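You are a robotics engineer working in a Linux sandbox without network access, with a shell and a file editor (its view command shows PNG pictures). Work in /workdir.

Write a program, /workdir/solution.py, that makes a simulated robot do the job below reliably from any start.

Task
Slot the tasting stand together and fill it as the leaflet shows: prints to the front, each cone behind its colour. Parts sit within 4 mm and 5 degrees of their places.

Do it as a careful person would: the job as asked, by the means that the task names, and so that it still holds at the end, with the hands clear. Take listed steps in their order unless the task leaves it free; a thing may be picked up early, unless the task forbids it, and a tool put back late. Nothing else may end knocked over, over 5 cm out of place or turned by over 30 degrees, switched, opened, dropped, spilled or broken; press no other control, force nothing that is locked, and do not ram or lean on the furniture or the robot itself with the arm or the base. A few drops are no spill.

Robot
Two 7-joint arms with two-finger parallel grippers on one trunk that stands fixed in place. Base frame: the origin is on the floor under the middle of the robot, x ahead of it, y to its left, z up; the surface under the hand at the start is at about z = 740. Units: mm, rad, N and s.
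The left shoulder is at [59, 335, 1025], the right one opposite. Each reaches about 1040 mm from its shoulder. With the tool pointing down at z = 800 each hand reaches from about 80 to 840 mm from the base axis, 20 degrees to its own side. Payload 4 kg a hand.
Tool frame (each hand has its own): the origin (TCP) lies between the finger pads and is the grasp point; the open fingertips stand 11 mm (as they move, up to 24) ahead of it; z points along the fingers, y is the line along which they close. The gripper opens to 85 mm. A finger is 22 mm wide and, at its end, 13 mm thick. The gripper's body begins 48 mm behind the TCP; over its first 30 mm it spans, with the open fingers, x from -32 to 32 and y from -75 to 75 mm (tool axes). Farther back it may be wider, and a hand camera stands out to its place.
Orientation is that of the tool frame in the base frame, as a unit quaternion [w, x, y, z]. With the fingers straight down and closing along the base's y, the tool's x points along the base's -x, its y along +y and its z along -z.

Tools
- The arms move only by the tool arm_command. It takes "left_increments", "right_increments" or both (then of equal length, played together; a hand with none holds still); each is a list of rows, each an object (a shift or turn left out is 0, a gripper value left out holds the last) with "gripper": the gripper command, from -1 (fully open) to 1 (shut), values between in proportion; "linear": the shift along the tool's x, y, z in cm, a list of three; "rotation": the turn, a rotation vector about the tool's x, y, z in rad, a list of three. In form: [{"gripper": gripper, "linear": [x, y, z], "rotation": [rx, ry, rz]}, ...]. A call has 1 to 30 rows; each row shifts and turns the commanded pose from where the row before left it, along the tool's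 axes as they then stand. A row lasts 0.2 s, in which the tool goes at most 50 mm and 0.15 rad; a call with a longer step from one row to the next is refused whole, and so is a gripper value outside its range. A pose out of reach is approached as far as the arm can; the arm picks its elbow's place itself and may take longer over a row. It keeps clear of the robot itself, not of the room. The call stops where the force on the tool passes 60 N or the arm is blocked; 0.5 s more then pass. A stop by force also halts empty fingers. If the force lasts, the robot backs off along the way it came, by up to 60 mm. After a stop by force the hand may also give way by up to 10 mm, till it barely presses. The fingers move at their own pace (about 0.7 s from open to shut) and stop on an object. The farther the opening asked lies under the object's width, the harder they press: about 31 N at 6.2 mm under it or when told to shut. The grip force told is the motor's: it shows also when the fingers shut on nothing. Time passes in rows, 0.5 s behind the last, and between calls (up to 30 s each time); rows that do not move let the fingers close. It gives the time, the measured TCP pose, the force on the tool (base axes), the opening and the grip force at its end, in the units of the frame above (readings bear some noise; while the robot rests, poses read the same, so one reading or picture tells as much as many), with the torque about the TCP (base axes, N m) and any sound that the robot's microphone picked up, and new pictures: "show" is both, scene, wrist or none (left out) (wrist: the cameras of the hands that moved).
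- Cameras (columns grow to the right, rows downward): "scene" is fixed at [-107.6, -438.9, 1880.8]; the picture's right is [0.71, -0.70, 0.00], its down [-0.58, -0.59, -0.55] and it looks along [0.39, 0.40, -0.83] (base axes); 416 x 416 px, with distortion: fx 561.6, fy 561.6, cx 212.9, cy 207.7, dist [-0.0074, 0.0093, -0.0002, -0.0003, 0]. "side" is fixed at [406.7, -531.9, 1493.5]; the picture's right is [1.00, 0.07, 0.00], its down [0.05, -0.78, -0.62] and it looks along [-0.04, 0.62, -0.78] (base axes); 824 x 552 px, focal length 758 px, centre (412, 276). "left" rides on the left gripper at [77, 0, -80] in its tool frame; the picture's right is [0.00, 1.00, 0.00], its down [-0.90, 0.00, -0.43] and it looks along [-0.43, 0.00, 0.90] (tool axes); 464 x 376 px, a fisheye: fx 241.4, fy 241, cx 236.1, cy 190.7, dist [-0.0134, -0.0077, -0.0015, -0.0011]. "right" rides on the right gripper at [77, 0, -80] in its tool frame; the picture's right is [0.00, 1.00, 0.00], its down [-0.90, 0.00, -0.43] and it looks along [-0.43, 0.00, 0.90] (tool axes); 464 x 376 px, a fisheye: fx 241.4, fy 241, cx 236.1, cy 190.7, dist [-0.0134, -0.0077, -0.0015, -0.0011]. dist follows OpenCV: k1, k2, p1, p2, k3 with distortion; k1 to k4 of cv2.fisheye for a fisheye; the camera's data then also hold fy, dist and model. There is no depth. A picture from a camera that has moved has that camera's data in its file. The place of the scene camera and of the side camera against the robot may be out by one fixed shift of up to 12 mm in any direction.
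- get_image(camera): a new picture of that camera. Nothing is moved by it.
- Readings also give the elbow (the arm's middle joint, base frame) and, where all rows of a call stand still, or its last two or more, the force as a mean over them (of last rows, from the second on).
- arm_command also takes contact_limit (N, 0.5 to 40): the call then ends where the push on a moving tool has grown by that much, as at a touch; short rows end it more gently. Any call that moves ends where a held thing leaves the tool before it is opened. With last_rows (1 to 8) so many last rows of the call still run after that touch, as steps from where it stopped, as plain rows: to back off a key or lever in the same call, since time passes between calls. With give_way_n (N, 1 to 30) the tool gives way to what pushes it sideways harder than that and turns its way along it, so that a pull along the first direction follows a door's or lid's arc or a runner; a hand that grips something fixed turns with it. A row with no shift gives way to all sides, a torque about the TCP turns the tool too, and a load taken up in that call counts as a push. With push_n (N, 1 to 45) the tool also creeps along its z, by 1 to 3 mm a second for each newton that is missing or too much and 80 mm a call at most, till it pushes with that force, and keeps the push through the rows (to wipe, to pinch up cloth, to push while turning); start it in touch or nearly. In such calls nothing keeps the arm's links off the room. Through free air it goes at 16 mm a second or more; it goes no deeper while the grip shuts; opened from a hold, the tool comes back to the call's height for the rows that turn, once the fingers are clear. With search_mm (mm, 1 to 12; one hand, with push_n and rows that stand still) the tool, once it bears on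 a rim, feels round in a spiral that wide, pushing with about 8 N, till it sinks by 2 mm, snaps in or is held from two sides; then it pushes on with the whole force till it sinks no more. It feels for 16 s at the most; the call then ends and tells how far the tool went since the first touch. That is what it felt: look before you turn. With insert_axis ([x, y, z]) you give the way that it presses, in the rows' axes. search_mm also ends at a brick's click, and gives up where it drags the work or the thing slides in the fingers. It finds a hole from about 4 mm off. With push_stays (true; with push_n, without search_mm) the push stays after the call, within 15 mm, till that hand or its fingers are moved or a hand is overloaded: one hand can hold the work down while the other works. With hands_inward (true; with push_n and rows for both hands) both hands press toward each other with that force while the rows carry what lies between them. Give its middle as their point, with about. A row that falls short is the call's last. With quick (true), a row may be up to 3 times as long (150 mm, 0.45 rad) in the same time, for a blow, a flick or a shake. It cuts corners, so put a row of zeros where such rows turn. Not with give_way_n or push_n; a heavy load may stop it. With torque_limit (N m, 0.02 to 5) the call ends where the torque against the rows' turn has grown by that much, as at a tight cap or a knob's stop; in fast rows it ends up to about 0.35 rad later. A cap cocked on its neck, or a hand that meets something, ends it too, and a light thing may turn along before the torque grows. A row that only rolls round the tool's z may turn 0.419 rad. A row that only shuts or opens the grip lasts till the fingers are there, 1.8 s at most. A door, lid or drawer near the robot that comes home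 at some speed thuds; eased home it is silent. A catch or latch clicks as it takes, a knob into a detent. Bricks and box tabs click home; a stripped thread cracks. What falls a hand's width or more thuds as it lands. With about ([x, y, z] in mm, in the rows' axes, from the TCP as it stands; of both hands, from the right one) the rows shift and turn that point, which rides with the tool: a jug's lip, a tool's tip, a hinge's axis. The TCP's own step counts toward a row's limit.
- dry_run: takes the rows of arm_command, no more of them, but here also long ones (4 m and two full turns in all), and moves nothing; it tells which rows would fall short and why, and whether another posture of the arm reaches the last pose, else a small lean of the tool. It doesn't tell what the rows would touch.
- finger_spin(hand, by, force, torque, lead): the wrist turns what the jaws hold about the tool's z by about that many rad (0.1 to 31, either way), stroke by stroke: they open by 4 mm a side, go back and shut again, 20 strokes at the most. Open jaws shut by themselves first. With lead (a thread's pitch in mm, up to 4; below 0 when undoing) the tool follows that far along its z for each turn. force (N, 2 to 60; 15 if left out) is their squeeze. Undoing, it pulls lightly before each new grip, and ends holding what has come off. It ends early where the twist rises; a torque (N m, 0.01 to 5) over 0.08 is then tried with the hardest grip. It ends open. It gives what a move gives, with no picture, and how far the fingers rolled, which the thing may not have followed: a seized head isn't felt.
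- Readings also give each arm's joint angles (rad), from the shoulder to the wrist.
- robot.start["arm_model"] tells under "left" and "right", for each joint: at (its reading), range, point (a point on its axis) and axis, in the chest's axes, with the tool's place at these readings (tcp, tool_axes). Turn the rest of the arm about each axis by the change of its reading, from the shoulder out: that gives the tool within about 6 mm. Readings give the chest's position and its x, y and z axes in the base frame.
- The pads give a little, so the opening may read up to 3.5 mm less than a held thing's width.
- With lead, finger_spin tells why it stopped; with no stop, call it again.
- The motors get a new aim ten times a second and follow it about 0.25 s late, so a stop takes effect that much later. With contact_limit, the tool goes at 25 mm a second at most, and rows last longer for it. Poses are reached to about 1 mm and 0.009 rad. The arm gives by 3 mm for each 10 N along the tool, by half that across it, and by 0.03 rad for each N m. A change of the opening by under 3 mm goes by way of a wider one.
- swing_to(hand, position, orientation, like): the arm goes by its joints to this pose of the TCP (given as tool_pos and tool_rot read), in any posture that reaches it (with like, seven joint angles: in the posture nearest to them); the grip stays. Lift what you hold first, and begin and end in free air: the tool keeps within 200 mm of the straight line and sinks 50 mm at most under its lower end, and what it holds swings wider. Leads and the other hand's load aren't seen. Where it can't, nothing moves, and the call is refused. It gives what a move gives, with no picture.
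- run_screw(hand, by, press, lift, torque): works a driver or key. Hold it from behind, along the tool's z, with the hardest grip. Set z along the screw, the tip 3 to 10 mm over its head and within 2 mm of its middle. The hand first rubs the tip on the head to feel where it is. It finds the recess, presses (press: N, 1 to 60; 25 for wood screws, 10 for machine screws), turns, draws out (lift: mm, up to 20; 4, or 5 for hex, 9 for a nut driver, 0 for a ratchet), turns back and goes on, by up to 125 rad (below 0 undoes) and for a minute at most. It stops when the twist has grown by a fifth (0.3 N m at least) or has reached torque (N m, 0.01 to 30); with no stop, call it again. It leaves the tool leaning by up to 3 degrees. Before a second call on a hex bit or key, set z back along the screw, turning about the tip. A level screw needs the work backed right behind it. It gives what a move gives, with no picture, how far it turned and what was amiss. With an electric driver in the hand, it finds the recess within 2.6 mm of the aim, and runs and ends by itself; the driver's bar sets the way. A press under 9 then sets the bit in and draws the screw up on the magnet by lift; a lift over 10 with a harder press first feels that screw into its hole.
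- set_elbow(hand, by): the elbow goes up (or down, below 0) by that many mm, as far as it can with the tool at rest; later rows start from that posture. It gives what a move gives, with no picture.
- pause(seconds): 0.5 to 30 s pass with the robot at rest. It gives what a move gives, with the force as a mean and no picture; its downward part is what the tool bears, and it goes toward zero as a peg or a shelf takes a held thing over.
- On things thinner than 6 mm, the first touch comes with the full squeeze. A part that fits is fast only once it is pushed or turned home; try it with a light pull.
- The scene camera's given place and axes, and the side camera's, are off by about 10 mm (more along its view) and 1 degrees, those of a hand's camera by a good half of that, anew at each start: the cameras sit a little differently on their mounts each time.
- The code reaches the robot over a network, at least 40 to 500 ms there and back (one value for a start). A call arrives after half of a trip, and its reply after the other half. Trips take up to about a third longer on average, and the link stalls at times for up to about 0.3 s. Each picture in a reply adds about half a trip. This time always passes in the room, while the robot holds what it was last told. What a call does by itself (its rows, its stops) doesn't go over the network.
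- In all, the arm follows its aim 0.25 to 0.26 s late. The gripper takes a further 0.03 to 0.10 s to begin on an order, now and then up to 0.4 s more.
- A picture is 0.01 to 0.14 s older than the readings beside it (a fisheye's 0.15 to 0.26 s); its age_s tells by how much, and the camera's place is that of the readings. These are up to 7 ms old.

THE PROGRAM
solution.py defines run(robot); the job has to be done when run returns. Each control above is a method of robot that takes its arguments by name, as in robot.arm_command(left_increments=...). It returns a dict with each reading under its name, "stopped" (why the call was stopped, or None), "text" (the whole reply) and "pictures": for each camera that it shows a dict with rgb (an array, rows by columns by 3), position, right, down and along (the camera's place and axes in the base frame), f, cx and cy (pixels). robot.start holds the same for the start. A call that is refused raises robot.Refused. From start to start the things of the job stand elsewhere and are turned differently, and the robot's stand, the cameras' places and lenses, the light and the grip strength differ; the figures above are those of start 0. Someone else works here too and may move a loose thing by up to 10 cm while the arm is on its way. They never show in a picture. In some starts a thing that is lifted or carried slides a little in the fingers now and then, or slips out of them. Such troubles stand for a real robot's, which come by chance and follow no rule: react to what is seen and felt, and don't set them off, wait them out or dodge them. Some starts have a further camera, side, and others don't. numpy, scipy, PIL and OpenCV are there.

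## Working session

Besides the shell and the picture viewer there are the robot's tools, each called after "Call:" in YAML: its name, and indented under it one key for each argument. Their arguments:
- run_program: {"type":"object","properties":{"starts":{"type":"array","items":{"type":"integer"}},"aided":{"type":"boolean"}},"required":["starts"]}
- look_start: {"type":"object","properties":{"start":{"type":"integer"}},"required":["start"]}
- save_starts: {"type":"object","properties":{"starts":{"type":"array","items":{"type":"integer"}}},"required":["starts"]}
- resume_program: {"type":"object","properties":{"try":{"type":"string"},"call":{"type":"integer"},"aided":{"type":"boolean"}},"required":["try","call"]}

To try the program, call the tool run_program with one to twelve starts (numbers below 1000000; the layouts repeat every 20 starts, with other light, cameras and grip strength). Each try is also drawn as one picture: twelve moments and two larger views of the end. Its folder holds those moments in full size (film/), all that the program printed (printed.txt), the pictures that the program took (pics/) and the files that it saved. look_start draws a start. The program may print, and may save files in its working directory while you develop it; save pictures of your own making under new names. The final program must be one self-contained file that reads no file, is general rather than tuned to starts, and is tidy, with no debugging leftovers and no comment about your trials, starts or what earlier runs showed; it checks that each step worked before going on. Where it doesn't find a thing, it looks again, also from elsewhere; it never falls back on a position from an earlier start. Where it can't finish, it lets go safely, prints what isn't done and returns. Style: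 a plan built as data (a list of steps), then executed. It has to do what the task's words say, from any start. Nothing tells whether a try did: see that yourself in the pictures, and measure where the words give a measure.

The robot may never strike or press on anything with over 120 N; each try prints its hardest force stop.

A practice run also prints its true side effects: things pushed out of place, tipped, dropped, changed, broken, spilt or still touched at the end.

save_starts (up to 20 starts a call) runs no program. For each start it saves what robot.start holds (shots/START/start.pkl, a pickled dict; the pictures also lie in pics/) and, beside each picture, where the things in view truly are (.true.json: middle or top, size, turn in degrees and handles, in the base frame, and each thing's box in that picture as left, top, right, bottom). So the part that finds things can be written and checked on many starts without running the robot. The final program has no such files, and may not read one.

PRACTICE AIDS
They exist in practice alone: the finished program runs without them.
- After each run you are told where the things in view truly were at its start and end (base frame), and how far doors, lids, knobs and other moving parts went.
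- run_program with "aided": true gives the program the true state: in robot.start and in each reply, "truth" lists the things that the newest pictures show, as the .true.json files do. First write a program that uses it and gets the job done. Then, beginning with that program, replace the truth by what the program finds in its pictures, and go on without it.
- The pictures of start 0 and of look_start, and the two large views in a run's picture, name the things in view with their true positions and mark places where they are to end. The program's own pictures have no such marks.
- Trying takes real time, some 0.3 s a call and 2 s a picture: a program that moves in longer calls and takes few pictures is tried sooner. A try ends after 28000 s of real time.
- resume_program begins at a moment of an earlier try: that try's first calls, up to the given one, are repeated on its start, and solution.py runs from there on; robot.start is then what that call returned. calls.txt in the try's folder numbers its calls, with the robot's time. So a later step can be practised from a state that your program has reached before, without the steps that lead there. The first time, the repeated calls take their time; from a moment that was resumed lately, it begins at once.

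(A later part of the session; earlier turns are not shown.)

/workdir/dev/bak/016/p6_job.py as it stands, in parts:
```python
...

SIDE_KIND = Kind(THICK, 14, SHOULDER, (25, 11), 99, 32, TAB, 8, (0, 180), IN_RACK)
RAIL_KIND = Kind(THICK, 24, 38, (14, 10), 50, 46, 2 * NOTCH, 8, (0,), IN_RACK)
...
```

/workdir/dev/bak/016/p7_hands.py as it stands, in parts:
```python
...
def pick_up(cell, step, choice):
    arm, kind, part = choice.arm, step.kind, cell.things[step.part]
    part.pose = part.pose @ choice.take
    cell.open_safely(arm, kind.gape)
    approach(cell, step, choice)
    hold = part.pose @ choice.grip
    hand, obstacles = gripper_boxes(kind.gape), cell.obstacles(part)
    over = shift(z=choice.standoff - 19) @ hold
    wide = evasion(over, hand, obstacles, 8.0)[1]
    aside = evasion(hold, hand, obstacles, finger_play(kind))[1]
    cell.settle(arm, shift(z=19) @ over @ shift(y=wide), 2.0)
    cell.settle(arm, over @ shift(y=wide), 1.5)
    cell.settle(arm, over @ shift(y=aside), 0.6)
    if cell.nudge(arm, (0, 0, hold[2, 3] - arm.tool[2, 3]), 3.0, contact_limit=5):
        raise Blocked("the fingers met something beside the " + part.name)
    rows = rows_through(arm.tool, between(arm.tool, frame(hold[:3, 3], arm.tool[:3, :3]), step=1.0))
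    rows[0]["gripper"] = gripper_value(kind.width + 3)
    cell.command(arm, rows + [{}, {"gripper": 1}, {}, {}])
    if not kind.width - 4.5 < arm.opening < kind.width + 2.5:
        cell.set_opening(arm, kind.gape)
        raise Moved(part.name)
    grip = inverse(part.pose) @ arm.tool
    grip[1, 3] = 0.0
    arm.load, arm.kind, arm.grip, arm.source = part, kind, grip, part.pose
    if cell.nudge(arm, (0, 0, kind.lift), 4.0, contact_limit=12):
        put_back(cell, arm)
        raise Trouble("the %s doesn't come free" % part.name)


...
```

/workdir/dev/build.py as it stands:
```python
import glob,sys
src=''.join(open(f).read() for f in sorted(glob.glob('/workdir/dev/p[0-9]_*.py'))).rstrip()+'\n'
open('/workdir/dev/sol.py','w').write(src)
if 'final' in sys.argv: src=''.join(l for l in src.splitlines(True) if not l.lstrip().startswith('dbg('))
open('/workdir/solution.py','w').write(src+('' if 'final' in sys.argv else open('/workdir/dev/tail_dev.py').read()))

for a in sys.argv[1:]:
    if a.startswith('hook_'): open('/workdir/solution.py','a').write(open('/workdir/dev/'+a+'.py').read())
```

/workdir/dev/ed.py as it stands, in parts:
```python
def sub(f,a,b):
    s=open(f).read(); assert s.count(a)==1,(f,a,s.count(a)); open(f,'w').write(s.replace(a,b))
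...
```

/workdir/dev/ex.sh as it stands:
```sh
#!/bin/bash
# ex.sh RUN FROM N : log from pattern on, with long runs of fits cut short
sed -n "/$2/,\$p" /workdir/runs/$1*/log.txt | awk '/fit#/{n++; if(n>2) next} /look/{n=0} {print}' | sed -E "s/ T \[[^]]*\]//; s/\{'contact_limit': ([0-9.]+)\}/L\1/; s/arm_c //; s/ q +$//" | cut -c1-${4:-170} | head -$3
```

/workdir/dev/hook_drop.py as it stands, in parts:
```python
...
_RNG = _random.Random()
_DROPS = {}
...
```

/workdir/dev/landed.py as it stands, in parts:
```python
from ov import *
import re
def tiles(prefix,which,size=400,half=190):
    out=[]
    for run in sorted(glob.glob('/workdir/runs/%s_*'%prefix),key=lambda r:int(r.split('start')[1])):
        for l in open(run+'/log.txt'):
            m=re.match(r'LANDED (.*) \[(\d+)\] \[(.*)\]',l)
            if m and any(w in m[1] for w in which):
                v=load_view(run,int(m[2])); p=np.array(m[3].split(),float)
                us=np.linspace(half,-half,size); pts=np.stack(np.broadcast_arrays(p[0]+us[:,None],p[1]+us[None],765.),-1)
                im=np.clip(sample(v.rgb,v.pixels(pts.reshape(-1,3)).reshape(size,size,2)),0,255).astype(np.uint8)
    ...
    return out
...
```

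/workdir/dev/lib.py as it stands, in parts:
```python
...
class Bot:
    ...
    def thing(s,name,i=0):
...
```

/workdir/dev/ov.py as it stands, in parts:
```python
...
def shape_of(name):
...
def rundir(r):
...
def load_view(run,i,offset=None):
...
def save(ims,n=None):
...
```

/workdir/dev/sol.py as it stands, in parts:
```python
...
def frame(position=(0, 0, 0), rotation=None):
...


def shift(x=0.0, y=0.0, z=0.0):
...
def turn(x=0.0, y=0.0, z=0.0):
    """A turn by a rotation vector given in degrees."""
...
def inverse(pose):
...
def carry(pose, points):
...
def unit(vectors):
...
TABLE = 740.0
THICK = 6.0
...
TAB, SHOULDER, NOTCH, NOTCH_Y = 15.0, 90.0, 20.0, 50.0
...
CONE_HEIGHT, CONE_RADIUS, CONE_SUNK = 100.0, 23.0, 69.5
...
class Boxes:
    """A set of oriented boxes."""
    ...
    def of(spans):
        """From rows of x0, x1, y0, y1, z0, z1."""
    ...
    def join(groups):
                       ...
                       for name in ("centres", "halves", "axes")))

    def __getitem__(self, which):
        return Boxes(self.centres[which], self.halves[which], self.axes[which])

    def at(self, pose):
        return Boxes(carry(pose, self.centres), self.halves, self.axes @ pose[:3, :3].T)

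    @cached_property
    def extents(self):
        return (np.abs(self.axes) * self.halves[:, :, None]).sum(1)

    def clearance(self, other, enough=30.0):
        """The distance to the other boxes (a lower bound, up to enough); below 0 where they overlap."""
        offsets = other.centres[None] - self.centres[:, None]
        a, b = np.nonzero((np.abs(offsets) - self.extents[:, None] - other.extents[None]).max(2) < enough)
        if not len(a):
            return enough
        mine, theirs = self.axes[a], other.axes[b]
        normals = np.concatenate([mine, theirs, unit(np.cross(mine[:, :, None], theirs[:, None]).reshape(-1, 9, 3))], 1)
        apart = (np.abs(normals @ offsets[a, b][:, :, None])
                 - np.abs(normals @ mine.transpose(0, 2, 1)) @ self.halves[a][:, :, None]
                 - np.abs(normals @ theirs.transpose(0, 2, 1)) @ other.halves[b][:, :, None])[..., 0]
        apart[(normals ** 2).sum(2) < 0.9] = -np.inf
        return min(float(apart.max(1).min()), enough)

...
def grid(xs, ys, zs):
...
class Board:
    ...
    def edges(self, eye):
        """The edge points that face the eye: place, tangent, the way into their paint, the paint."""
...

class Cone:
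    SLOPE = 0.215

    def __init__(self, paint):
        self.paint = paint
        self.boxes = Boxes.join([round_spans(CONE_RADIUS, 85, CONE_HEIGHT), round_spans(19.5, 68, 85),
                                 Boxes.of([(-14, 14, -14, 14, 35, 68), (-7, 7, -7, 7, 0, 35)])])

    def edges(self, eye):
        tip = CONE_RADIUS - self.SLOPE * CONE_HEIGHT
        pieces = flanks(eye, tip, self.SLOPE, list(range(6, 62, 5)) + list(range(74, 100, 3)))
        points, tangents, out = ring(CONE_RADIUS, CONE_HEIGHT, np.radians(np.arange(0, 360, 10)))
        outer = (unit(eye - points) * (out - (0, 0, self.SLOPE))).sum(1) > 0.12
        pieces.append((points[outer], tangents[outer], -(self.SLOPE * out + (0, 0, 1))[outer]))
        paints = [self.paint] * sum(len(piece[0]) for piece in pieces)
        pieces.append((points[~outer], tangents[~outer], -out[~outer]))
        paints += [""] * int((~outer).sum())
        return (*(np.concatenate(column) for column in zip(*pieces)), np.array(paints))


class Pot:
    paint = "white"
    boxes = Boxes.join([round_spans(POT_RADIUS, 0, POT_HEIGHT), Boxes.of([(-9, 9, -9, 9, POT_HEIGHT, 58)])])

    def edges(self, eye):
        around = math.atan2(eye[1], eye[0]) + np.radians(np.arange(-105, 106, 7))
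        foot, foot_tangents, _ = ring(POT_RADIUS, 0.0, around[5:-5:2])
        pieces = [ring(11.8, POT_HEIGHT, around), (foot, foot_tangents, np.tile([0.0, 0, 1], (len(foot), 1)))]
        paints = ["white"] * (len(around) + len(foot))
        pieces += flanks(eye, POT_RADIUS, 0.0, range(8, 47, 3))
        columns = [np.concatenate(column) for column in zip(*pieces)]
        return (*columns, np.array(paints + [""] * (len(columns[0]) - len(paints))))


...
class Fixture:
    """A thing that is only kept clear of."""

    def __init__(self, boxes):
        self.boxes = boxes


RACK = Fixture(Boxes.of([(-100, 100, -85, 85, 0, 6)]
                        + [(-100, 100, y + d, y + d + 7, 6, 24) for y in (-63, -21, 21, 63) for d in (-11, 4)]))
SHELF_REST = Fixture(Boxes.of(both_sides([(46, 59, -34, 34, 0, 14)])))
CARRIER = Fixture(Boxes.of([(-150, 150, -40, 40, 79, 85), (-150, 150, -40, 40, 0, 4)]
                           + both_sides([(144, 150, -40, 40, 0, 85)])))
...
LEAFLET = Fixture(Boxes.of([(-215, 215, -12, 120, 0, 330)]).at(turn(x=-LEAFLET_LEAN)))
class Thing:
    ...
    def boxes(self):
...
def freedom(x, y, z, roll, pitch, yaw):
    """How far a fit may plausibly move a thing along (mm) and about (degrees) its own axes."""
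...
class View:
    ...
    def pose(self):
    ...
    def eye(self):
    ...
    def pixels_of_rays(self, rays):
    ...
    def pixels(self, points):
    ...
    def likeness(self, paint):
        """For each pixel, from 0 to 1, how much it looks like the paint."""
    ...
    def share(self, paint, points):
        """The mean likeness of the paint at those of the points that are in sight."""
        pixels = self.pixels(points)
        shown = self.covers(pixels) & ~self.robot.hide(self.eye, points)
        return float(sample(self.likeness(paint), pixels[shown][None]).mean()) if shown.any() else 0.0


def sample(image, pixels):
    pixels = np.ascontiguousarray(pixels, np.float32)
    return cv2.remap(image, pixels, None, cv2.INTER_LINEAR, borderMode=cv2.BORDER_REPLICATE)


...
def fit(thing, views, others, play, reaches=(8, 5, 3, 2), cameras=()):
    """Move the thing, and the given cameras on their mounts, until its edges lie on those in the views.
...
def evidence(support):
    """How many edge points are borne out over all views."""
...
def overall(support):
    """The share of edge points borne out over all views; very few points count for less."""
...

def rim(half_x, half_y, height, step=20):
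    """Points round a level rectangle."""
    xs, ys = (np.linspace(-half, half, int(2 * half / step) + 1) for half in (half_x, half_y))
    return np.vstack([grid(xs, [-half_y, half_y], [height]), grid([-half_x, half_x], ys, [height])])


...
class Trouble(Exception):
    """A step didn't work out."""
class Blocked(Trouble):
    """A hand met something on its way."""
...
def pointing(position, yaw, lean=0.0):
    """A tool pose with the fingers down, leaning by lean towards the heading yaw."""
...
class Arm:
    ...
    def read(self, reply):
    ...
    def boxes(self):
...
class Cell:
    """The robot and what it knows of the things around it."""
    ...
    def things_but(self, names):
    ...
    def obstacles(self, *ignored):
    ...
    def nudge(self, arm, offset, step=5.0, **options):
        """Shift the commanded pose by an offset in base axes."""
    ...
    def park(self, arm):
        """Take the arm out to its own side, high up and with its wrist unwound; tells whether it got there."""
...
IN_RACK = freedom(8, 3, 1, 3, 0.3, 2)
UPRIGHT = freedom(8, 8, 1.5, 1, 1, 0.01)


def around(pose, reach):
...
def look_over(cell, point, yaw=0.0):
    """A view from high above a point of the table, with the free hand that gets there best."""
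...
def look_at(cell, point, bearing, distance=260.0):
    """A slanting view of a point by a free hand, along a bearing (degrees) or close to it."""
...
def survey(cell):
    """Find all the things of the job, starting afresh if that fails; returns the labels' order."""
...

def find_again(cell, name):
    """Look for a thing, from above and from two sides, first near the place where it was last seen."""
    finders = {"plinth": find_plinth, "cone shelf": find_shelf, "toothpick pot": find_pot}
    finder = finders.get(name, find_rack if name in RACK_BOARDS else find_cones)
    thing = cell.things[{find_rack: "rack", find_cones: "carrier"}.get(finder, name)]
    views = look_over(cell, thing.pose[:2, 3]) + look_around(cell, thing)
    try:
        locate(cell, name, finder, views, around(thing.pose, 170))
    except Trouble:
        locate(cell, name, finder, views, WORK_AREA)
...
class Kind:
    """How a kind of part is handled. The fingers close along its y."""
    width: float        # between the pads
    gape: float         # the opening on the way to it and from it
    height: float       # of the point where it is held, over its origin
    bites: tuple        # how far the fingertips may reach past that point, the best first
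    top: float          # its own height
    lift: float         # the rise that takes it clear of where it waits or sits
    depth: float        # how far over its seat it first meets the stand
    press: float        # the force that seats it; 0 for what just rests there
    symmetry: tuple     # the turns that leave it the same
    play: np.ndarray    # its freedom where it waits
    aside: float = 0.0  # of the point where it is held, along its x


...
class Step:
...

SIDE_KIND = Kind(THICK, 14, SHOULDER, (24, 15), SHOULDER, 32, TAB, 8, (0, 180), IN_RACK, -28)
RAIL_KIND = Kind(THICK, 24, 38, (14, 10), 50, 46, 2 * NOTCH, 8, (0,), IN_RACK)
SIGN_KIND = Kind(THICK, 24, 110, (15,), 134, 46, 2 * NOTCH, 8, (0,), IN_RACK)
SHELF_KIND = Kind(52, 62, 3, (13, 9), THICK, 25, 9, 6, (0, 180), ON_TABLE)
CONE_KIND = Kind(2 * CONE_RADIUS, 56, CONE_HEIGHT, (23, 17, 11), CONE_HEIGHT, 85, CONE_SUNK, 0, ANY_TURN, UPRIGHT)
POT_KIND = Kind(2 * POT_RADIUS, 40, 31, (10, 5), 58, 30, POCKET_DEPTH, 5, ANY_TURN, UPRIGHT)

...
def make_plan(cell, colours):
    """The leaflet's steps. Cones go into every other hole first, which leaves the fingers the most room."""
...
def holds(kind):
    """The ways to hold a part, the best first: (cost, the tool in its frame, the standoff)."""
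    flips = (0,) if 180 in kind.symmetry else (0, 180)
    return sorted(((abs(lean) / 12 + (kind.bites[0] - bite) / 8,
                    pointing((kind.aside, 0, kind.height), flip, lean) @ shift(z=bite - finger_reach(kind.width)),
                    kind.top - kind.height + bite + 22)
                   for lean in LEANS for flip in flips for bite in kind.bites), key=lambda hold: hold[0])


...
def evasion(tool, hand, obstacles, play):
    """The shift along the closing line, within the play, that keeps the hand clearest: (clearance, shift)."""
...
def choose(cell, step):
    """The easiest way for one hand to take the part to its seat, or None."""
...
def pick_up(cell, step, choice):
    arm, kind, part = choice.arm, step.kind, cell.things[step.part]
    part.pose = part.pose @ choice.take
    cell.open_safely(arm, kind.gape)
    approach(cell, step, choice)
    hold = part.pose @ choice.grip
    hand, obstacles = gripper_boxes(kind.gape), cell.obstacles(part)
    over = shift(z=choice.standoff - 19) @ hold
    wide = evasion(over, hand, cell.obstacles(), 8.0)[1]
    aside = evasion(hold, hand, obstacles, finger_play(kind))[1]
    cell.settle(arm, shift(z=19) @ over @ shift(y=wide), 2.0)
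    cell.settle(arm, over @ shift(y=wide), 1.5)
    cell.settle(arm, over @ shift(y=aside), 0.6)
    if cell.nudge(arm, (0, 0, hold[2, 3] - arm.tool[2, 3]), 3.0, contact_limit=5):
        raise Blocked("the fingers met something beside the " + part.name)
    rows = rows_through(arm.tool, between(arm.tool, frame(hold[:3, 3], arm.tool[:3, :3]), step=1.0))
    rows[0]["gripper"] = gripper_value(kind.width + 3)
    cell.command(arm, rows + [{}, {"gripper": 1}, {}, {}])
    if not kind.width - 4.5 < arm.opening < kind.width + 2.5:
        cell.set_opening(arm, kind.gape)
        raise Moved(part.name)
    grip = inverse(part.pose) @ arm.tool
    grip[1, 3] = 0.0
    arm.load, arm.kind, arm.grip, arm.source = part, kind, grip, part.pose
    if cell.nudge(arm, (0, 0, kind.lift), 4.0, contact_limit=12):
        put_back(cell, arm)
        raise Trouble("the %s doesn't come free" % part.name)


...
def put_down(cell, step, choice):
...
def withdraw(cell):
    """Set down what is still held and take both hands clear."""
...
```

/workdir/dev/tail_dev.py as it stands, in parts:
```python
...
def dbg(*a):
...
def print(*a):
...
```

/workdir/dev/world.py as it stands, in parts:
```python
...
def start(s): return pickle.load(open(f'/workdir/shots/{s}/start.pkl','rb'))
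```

View /workdir/v1.png

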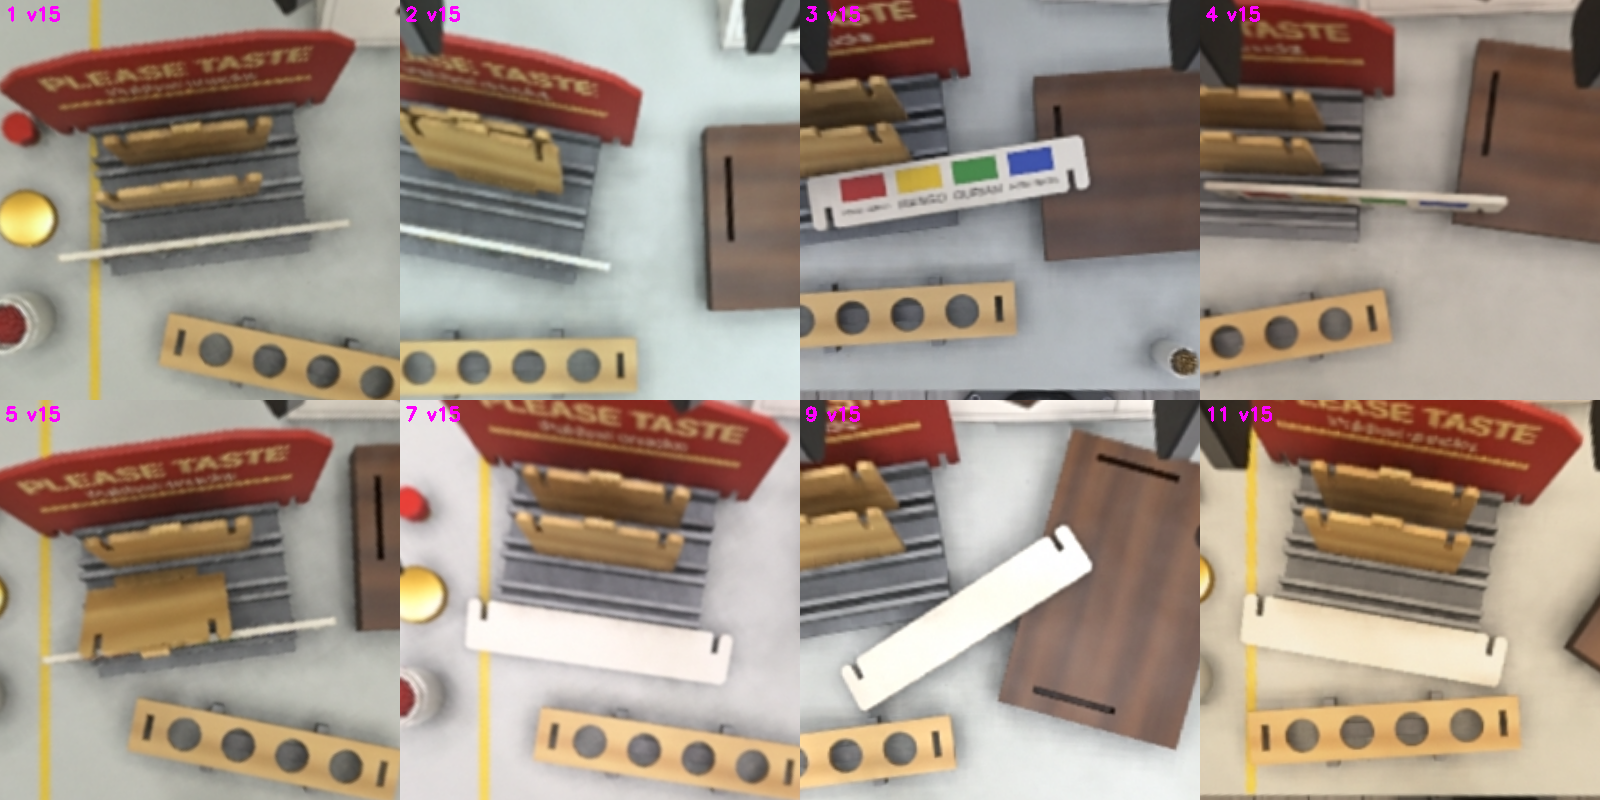

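View /workdir/v.png

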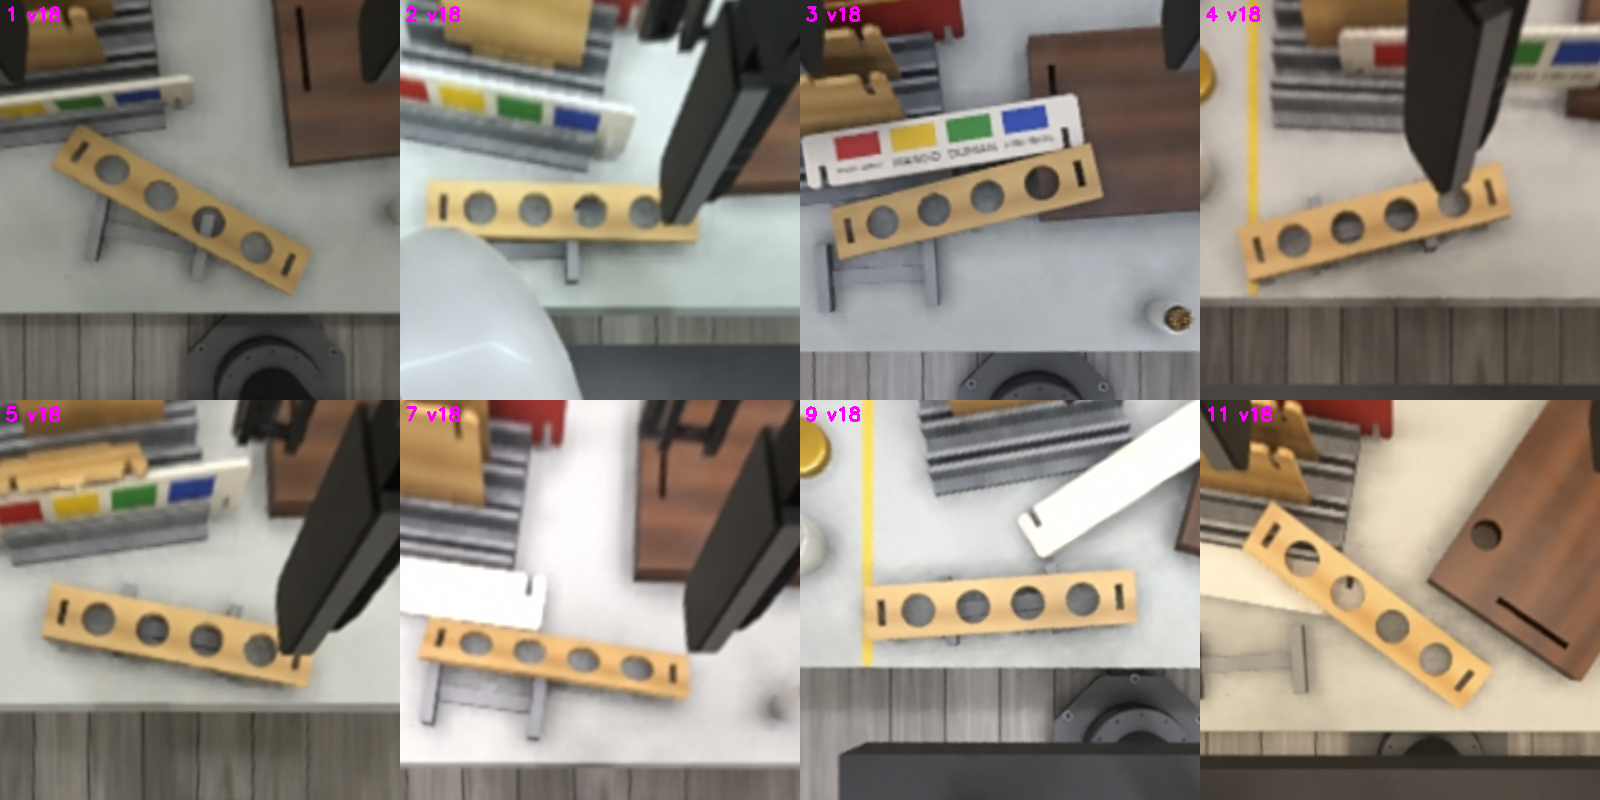

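```bash
cd /workdir/dev; export OMP_NUM_THREADS=1; python3 - <<'E'
import glob,re,numpy as np
for f in sorted(glob.glob('/workdir/runs/0*_*/log.txt')):
    if f.split('/')[3]<'010': continue
    step=None; first=False; out=[]
    for l in open(f):
        if l.startswith('STEP'): step=l[5:].strip()
        if 'choice' in l: first=True
        if l.startswith('   off'):
            v=np.array(l.split('[')[1].split(']')[0].split(),float)
            if first and (abs(v[2]-22.5)>5 or np.abs(v[3:]).max()>3): out.append((step,v.round(0).tolist()))
            if not first and v[2]<-4: out.append((step,'later',v.round(0).tolist()))
            first=False
    if out and '017' not in f: print(f.split('/')[3],out[:3])
E
python3 - <<'E'
import sys; sys.path.insert(0,'/workdir/dev')
from landed import *
save(tiles('017',[' cone'],300,260)+tiles('017',['pot'],300,260),8//2)
E
```

```text
013_start5 [('toothpick pot', [3.0, 2.0, 7.0, -0.0, -1.0, -0.0])]
014_start24 [('toothpick pot', [1.0, 2.0, 28.0, 0.0, -3.0, -0.0])]
015_start31 [('toothpick pot', [0.0, 2.0, 26.0, -0.0, -3.0, 0.0])]
015_start36 [('rear side board', [-1.0, 3.0, -3.0, 1.0, -0.0, -0.0]), ('sign board', [1.0, -2.0, 10.0, 0.0, -0.0, 0.0])]
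015_start38 [('label rail', [1.0, 1.0, 9.0, -0.0, 0.0, -0.0])]
016_start1203 [('cone shelf', [-1.0, 1.0, 16.0, -0.0, -0.0, -0.0])]
016_start300011 [('label rail', [1.0, -1.0, 17.0, -0.0, 0.0, -0.0]), ('green cone', [10.0, 2.0, 24.0, 0.0, -7.0, 0.0])]
016_start37 [('toothpick pot', [2.0, 1.0, 25.0, -0.0, -4.0, 0.0])]
016_start5516 [('front side board', [-2.0, 1.0, 14.0, -0.0, 1.0, 0.0])]
016_start6667 [('label rail', [-1.0, 0.0, 17.0, -1.0, 0.0, -0.0])]
```

View /workdir/v.png

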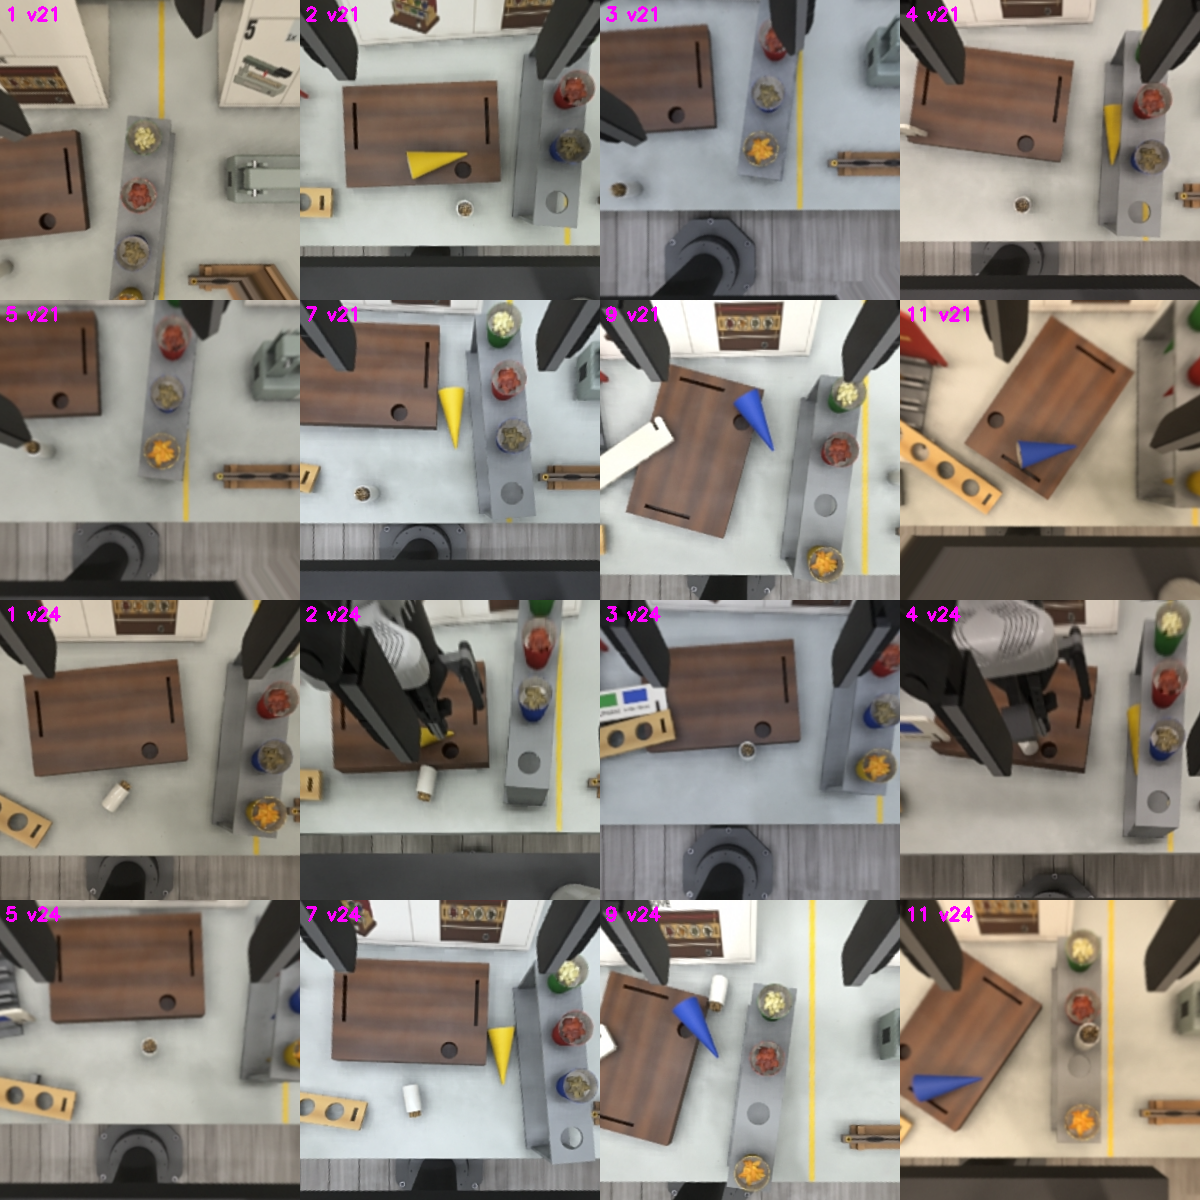

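```bash
cd /workdir/dev; export OMP_NUM_THREADS=1; python3 - <<'E'
import glob,re,numpy as np
# slide = change of (tool z - part z) between the pick and each later in-hand fit
for f in sorted(glob.glob('/workdir/runs/0*_*/log.txt')):
    r=f.split('/')[3]
    if r<'010' or r>'017': continue
    step=None; out=[]; pz=None; rel=None; L=open(f).read().split('\n'); hand=None; cur=[]; prevz=None
    for l in L:
        if l.startswith('STEP'): step=l[5:].strip(); rel=None
        if 'choice' in l: hand=l.split()[1]; rel=None; stand=l.split()[-1]
        m=re.match(r'look \d+ (\w+) \[(\S+) (\S+) (\S+)\|',l)
        if m:
            cur=[]
            if m[1]==hand: tz=float(m[4])
        m=re.match(r'  fit#\d+ (.*?) \[[\d, ]+\] \[(\S+) (\S+) (\S+)\|',l)
        if m and m[1]==step:
            s=[(float(a),int(b)) for a,b in re.findall(r'(\d\.\d\d)/(\d+)',l)]
            cur.append((sum(a*b for a,b in s)*(1 if not cur else .85),float(m[4]))); pz=max(cur)[1]
        m=re.match(r'#\d+ \d+s arm_c (\w) \d+ (.*?)\[(\S+), (\S+), (\S+)\] F',l)
        if m:
            if "'contact_limit': 12}" in m[2] and hand and m[1]==hand[0] and rel is None and pz: rel=prevz-pz
            prevz=float(m[5])
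        if l.startswith('   off') and rel is not None:
            d=tz-pz-rel; rel=tz-pz
            if abs(d)>3.5: out.append((step,stand,round(d,1)))
    if out: print(r,out[:5])
E
cd ..; grep -m3 choice runs/016_start140/log.txt;  dev/ex.sh 015_start36 "STEP rear" 45 150 | tail -30
```

```text
013_start5 [('toothpick pot', '62', 13.8)]
015_start34 [('sign board', '61', 4.1)]
015_start35 [('sign board', '61', 3.7)]
015_start36 [('rear side board', '56.0', 24.9), ('sign board', '61', 10.4)]
015_start38 [('label rail', '48', 15.2)]
016_start1203 [('front side board', '56.0', 5.3), ('cone shelf', '38.0', 5.9)]
016_start300011 [('label rail', '48', 6.1)]
016_start5516 [('front side board', '56.0', 7.0)]
016_start6667 [('label rail', '48', 4.8)]
   choice left 1.8 [ 0.  0. -1.] 56.0
   choice left 1.8 [ 0.  0. -1.] 56.0
   choice left 1.4 [ 0.  0. -1.] 56.0
#123 361s l 3 L6 [652.6, 318.3, 873.7] F [-1.0, 0.4, 0.0] w 13.6 0.5
#124 362s l 15 L5 [653.5, 318.6, 873.1] F [0.1, 0.8, 0.2] w 13.6 0.2 q [-0.2, 0.9, -0.5, 1.2, 0.4, 1.2, 1.1] stopped in row 3 (left hand): touch
TROUBLE Blocked('the fingers met something beside the rear side board')
#125 365s l 11 L15 [652.7, 319.1, 918.6] F [0.9, 0.0, -0.1] w 13.6 0.1 q [-0.2, 0.8, -0.5, 1.1, 0.4, 1.3, 1.2] 
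#126 368s r 11 L15 [702.2, -61.3, 928.2] F [-0.5, 0.1, 0.6] w 14.2 0.0 q [0.1, 1.0, -0.6, 0.9, 0.4, 1.2, 0.5] 
   choice left 1.4 [ 0.  0. -1.] 56.0
#127 374s l 25  [655.3, 318.2, 920.8] F [0.0, 0.2, -0.1] w 13.6 0.1 q [0.1, 0.8, 0.2, 1.1, -0.2, 1.3, -1.6] 
#128 376s l 2  [655.3, 318.2, 920.6] F [0.4, -0.4, 0.2] w 13.6 0.1
look 35 left [655.5 318.5 920.9|99.2 t0.5]
  fit#93 rear side board [35] [653.3 317.5 746.3|-81.1 t0.5] d [ 0.4 -2.3  0.  -1.1  0.  -0.2] 0.86/136
#129 378s l 6 L6 [655.0, 318.8, 892.2] F [0.7, 0.7, 0.2] w 13.6 0.1
#130 380s l 2  [654.9, 318.7, 891.5] F [0.4, -0.4, -0.6] w 13.6 0.2
look 36 left [655.0 318.6 891.4|98.8 t0.7]
  fit#94 rear side board [36] [651.3 317.0 746.4|-81.2 t1.8] d [ 0.1 -2.   0.1 -1.3 -0.  -0.1] 0.71/136
  fit#95 label rail [36] [571.2 303.8 746.4|-80.8 t0.2] d [ 0.9 -0.5 -0.   0.1  0.  -0.1] 1.00/57
#131 381s l 4 L6 [645.2, 315.5, 891.3] F [-0.4, 0.8, -0.1] w 13.6 0.1
#132 383s l 5 L6 [646.0, 315.3, 874.0] F [0.0, 0.4, 0.0] w 13.6 0.1
#133 385s l 3 L6 [651.5, 317.0, 872.0] F [-0.2, 0.2, -1.2] w 13.6 0.1
#134 389s l 15 L5 [651.9, 318.1, 835.5] F [0.7, 0.4, 0.1] w 13.6 0.0 q [0.1, 0.9, 0.2, 1.2, -0.2, 1.1, -1.6] 
#135 392s l 7  [654.9, 317.6, 835.6] F [0.5, -0.2, -0.3] w 5.7 32.8
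#136 394s l 10 L12 [653.9, 317.5, 868.3] F [0.2, 0.0, -1.3] w 5.7 32.7 q [0.1, 0.8, 0.2, 1.1, -0.2, 1.2, -1.6] 
#137 401s l 30  [521.5, 83.6, 1000.0] F [0.3, 0.5, -0.4] w 5.7 32.0 q [0.2, 0.6, -0.6, 1.2, 0.3, 1.4, 1.0] 
#138 404s l 9  [502.7, 55.8, 878.5] F [-0.2, -0.8, 1.5] w 5.7 32.6 q [0.2, 0.8, -0.6, 1.5, 0.5, 1.1, 1.2] 
#139 406s r 2  [702.2, -61.6, 928.2] F [0.5, 0.0, -0.2] w 85.3 0.1
#140 442s r 27  [289.5, -641.5, 1089.2] F [-0.6, 0.5, 0.3] w 85.3 0.0 q [-0.9, 0.2, 0.0, 1.5, 0.0, 1.4, 0.1] 
#141 448s r 25  [573.3, -58.8, 920.6] F [0.1, -0.4, -0.1] w 85.3 0.0 q [0.0, 0.9, -0.3, 1.1, -0.4, 1.4, -1.2] 
#142 449s l 2  [502.8, 55.9, 878.5] F [-0.1, 0.4, 2.2] w 5.7 32.9
look 37 left [502.6 56.2 878.5|-121.6 t0.5]
#143 451s r 2  [573.2, -58.5, 920.6] F [-0.5, 0.4, -0.7] w 85.3 0.1
look 38 right [572.6 -58.3 920.6|-59.9 t39.9]
```

```bash
cd /workdir/dev; export OMP_NUM_THREADS=1; python3 - <<'E'
from ed import *
f='p6_job.py'
sub(f,"    aside: float = 0.0  # of the point where it is held, along its x\n","")
sub(f,"SIDE_KIND = Kind(THICK, 14, SHOULDER, (24, 15), SHOULDER, 32, TAB, 8, (0, 180), IN_RACK, -28)","SIDE_KIND = Kind(THICK, 14, SHOULDER, (25, 11), 99, 32, TAB, 8, (0, 180), IN_RACK)")
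sub(f,"pointing((kind.aside, 0, kind.height), flip, lean)","pointing((0, 0, kind.height), flip, lean)")
sub(f,"(kind.bites[0] - bite) / 8","(kind.bites[0] - bite) / 4")
sub(f,"Kind(THICK, 24, 38, (14, 10)","Kind(THICK, 24, 38, (17, 12)")
sub(f,"Kind(52, 62, 3, (13, 9)","Kind(52, 62, 3, (15, 10)")
sub(f,"(23, 17, 11)","(26, 21, 16, 11)")
sub(f,"40, 31, (10, 5)","40, 31, (12, 7)")
f='p7_hands.py'
sub(f,"    wide = evasion(over, hand, cell.obstacles(), 8.0)[1]\n","    wide = evasion(over, hand, obstacles, 8.0)[1]\n")
sub(f,"""    if cell.nudge(arm, (0, 0, hold[2, 3] - arm.tool[2, 3]), 3.0, contact_limit=5):
        raise Blocked("the fingers met something beside the " + part.name)
""","""    if cell.nudge(arm, (0, 0, hold[2, 3] - arm.tool[2, 3]), 3.0, contact_limit=5):
        if arm.tool[2, 3] - hold[2, 3] > 0.3 * kind.bites[0]:
            raise Blocked("the fingers met something beside the " + part.name)
        hold[2, 3] = arm.tool[2, 3] + 1.5
""")

f='p2_shapes.py'
sub(f,"""    pieces.append((points[~outer], tangents[~outer], -out[~outer]))
        paints += [""] * int((~outer).sum())
""","""    beyond = ~outer & (eye[2] > CONE_HEIGHT)
        pieces.append((points[beyond], tangents[beyond], -out[beyond]))
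        paints += [""] * int(beyond.sum())
""")
sub(f,"class Cone:\n    SLOPE = 0.215\n","class Cone:\n    SLOPE = 0.215\n    normal = np.array([0.0, -1, 0])\n")
sub(f,'class Pot:\n    paint = "white"\n','class Pot:\n    paint, normal = "white", Cone.normal\n')
sub(f,'''    """A thing that is only kept clear of."""
''','''    """A thing that is only kept clear of."""
    paint = None
''')
sub(f,'''    def clearance(self, other''','''    @cached_property
    def corners(self):
        return self.centres[:, None] + (grid(*[(-1, 1)] * 3) * self.halves[:, None]) @ self.axes

    def clearance(self, other''')

f='p3_vision.py'
sub(f,'''def sample(image, pixels):''','''    def mask(self, boxes):
        """For each pixel, whether one of the boxes shows in it."""
        mask = np.zeros(self.rgb.shape[:2], np.float32)
        for corners in carry(inverse(self.pose), boxes.corners):
            if corners[:, 2].min() > 5:
                rays = (corners[:, None] + corners).reshape(-1, 3)
                cv2.fillConvexPoly(mask, cv2.convexHull(np.int32(np.round(self.pixels_of_rays(rays)))), 1)
        return mask

    def novelty(self, paint, known):
        """For each pixel, from -1 to 1, whether it shows the paint where none of the known things explains it.

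        Against the table, white shows by being brighter.
        """
        like = self.likeness(paint)
        alike = Boxes.join([self.robot] + [thing.boxes() for thing in known if thing.shape.paint == paint])
        if paint == "white":
            value = cv2.GaussianBlur(self.rgb.mean(2), (0, 0), 1.0)
            usual = cv2.GaussianBlur(value * like, (0, 0), 30) / (cv2.GaussianBlur(like, (0, 0), 30) + 1e-6)
            dark = self.mask(Boxes.join(thing.boxes() for thing in known if thing.shape is not LEAFLET))
            like = like * np.maximum(np.clip((value / (usual + 1) - 1.02) / 0.06, 0, 1), cv2.erode(dark, None))
        return cv2.GaussianBlur((2 * like - 1) * (1 - self.mask(alike)), (0, 0), 1.5)


def sample(image, pixels):''')
s=open(f).read().replace("if shown.any() else 0.0\n\n\n    def mask","if shown.any() else 0.0\n\n    def mask"); open(f,'w').write(s)
sub(f,'''def rim(half_x''','''def hunt(views, shape, known, point, reach):
    """Poses of any tilt near a point in which the shape's outline fits the views: random ones, improved by steps."""
    random = np.random.default_rng(0)
    centre = (shape.boxes.corners.min((0, 1)) + shape.boxes.corners.max((0, 1))) / 2
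    points, _, inward, paints = shape.edges(centre + 2000 * shape.normal)
    inward = inward - np.outer(inward @ shape.normal, shape.normal)
    usable = np.flatnonzero(np.isin(paints, ("", shape.paint)) & (np.linalg.norm(inward, axis=1) > 0.7))
    usable = usable[::max(1, len(usable) // 36)]
    points, inward = points[usable] - centre, unit(inward[usable])
    marks = np.vstack([points + 4 * inward, points - 6 * inward]).astype(np.float32)
    weights = np.repeat([1.0, -1.0], len(points)) / len(points) / len(views)
    maps = [view.novelty(shape.paint, known) for view in views]

    def lowest(turns):
        return (turns[:, 2] @ points.T).min(1)

    def rate(turns, places):
        world = np.float32(marks @ turns.transpose(0, 2, 1) + places[:, None])
        scores = sum(sample(image, view.pixels(world)) @ weights for view, image in zip(views, maps))
        return scores - np.maximum(TABLE - 3 - places[:, 2] - lowest(turns), 0) / 20

    starts = []
    for _ in range(20):
        angles = np.stack([random.uniform(0, 360, 10000), random.normal(0, 10, 10000), random.uniform(0, 360, 10000)], 1)
        turns = Rotation.from_euler("ZYX", angles, degrees=True).as_matrix()
        places = np.column_stack([point[:2] + random.normal(0, reach / 2, (10000, 2)),
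                                  TABLE - lowest(turns) + 110 * random.random(10000) ** 3])
        best = np.argsort(-rate(turns, places))[:12]
        starts.append((turns[best], places[best]))
    turns, places = map(np.concatenate, zip(*starts))
    tries, rows = 24, np.arange(len(turns))
    for spread in np.geomspace(10, 0.7, 30):
        steps = random.normal(0, spread, (len(rows), tries, 6)) * (random.random((len(rows), tries, 6)) < 0.6)
        steps[:, 0] = 0
        twists = Rotation.from_rotvec(np.radians(steps[..., 3:].reshape(-1, 3))).as_matrix()
        turns, places = np.repeat(turns, tries, 0) @ twists, (places[:, None] + steps[..., :3]).reshape(-1, 3)
        scores = rate(turns, places)
        best = rows * tries + scores.reshape(-1, tries).argmax(1)
        turns, places, scores = turns[best], places[best], scores[best]
    found = []
    for k in np.argsort(-scores):
        if len(found) < 10 and all(np.abs(marks @ (turns[k] - turns[j]).T + places[k] - places[j]).max() > 12
                                   for j in found):
            found.append(k)
    dbg('   hunt', scores[found].round(2))
    return [frame(places[k], turns[k]) @ shift(*-centre) for k in found], centre


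def rim(half_x''')
f='p5_survey.py'
sub(f,"UPRIGHT = freedom(8, 8, 1.5, 1, 1, 0.01)\n","UPRIGHT = freedom(8, 8, 1.5, 1, 1, 0.01)\nANY_WAY = freedom(8, 8, 8, 6, 6, 6)\n")
sub(f,'''def find_again(cell, name):''','''def match_stray(cell, part, views, point, guesses):
    """Put the part in the pose near a point that the views bear out best; tells whether there is one."""
    screens = cell.screens(part)
    poses, centre = hunt(views, part.shape, cell.things_but([part.name]), point, 200)
    flips = [shift(*centre) @ flip @ shift(*-centre) for flip in (turn(), turn(x=180), turn(y=180), turn(z=180))]
    best = 0.0
    for guess in [*guesses, *(pose @ flip for pose in poses for flip in flips)]:
        trial = Thing(part.name, part.shape, guess)
        support = fit(trial, views, screens, ANY_WAY, (6, 4, 3, 2))
        score = evidence(support) * overall(support) ** 2
        if overall(support) > 0.5 and score > best:
            best, part.pose = score, trial.pose
    return best > 0


def find_stray(cell, part, guesses):
    """Look for a part that may lie in any way, from above and from three sides, then further afield."""
    point = np.array([*part.pose[:2, 3], TABLE + 30])
    part.pose = shift(z=-1000)
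    for arm in cell.arms:
        cell.park(arm)
    views = look_over(cell, point)
    for bearing in (0, 70, -70):
        views += look_at(cell, point, bearing, 330)
    dbg('STRAY', part.name, [view.id for view in views], point)
    if not match_stray(cell, part, views, point, guesses):
        raise Trouble("can't find the " + part.name)
    dbg('FOUND', part.name, part.boxes().corners.mean((0, 1)), part.pose[:3, 2])


def find_again(cell, name):''')
E
cat > hook_stats.py <<'E'
def _run(robot):
    cell = Cell(robot); _RNG.seed(repr(robot.start['right_tool_pos']))
    plan = make_plan(cell, survey(cell))
    for step in (plan[_RNG.choice((0, 0, 2))], plan[3], plan[5 + _RNG.randrange(4)], plan[9]):
        dbg('STEP', step.part)
        _DROPS[step.part] = _RNG.uniform(130, 260); home = cell.things[step.part].pose
        try:
            choice = choose(cell, step) or choose(cell, Step(step.part, step.kind, step.halts[0]))
            pick_up(cell, step, choice); put_down(cell, step, choice)
        except Trouble as e: dbg('TROUBLE', repr(e))
        try: find_stray(cell, cell.things[step.part], [home])
        except Trouble as e: dbg('TROUBLE', repr(e))
    withdraw(cell)
E
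python3 build.py hook_drop hook_stats; cat > hunt_test.py <<'E'
from ov import *
import sol
np.set_printoptions(suppress=True,precision=2,linewidth=200); sol.dbg=print
run=rundir('017_start7'); v=load_view(run,15); vs=[v]
FIX={'rack':RACK,'shelf rest':SHELF_REST,'carrier':CARRIER,'leaflet':LEAFLET}
known=[Thing(k,FIX.get(k) or shape_of(k),p) for k,p in v.things.items()]
t=time.time(); poses,c=hunt(vs,shape_of('rail'),known,np.array([460,368,770.]),200); print(time.time()-t)
for p in poses[:4]: print(carry(p,c),p[:3,2])
n=v.novelty('white',known); save([np.uint8(v.rgb),np.uint8(np.dstack([n*127+128]*3))],2)
E
python3 hunt_test.py
```

```text
   hunt [1.4  1.38 1.36 1.32 1.27 1.27 1.27 1.27 1.25 1.25]
8.235259532928467
[422.9  367.93 750.02] [-0.95  0.15 -0.26]
[424.53 365.94 751.65] [-0.98  0.15 -0.08]
[423.87 370.08 754.11] [-0.96  0.13 -0.23]
[424.53 368.57 745.92] [-0.95  0.15 -0.28]
```

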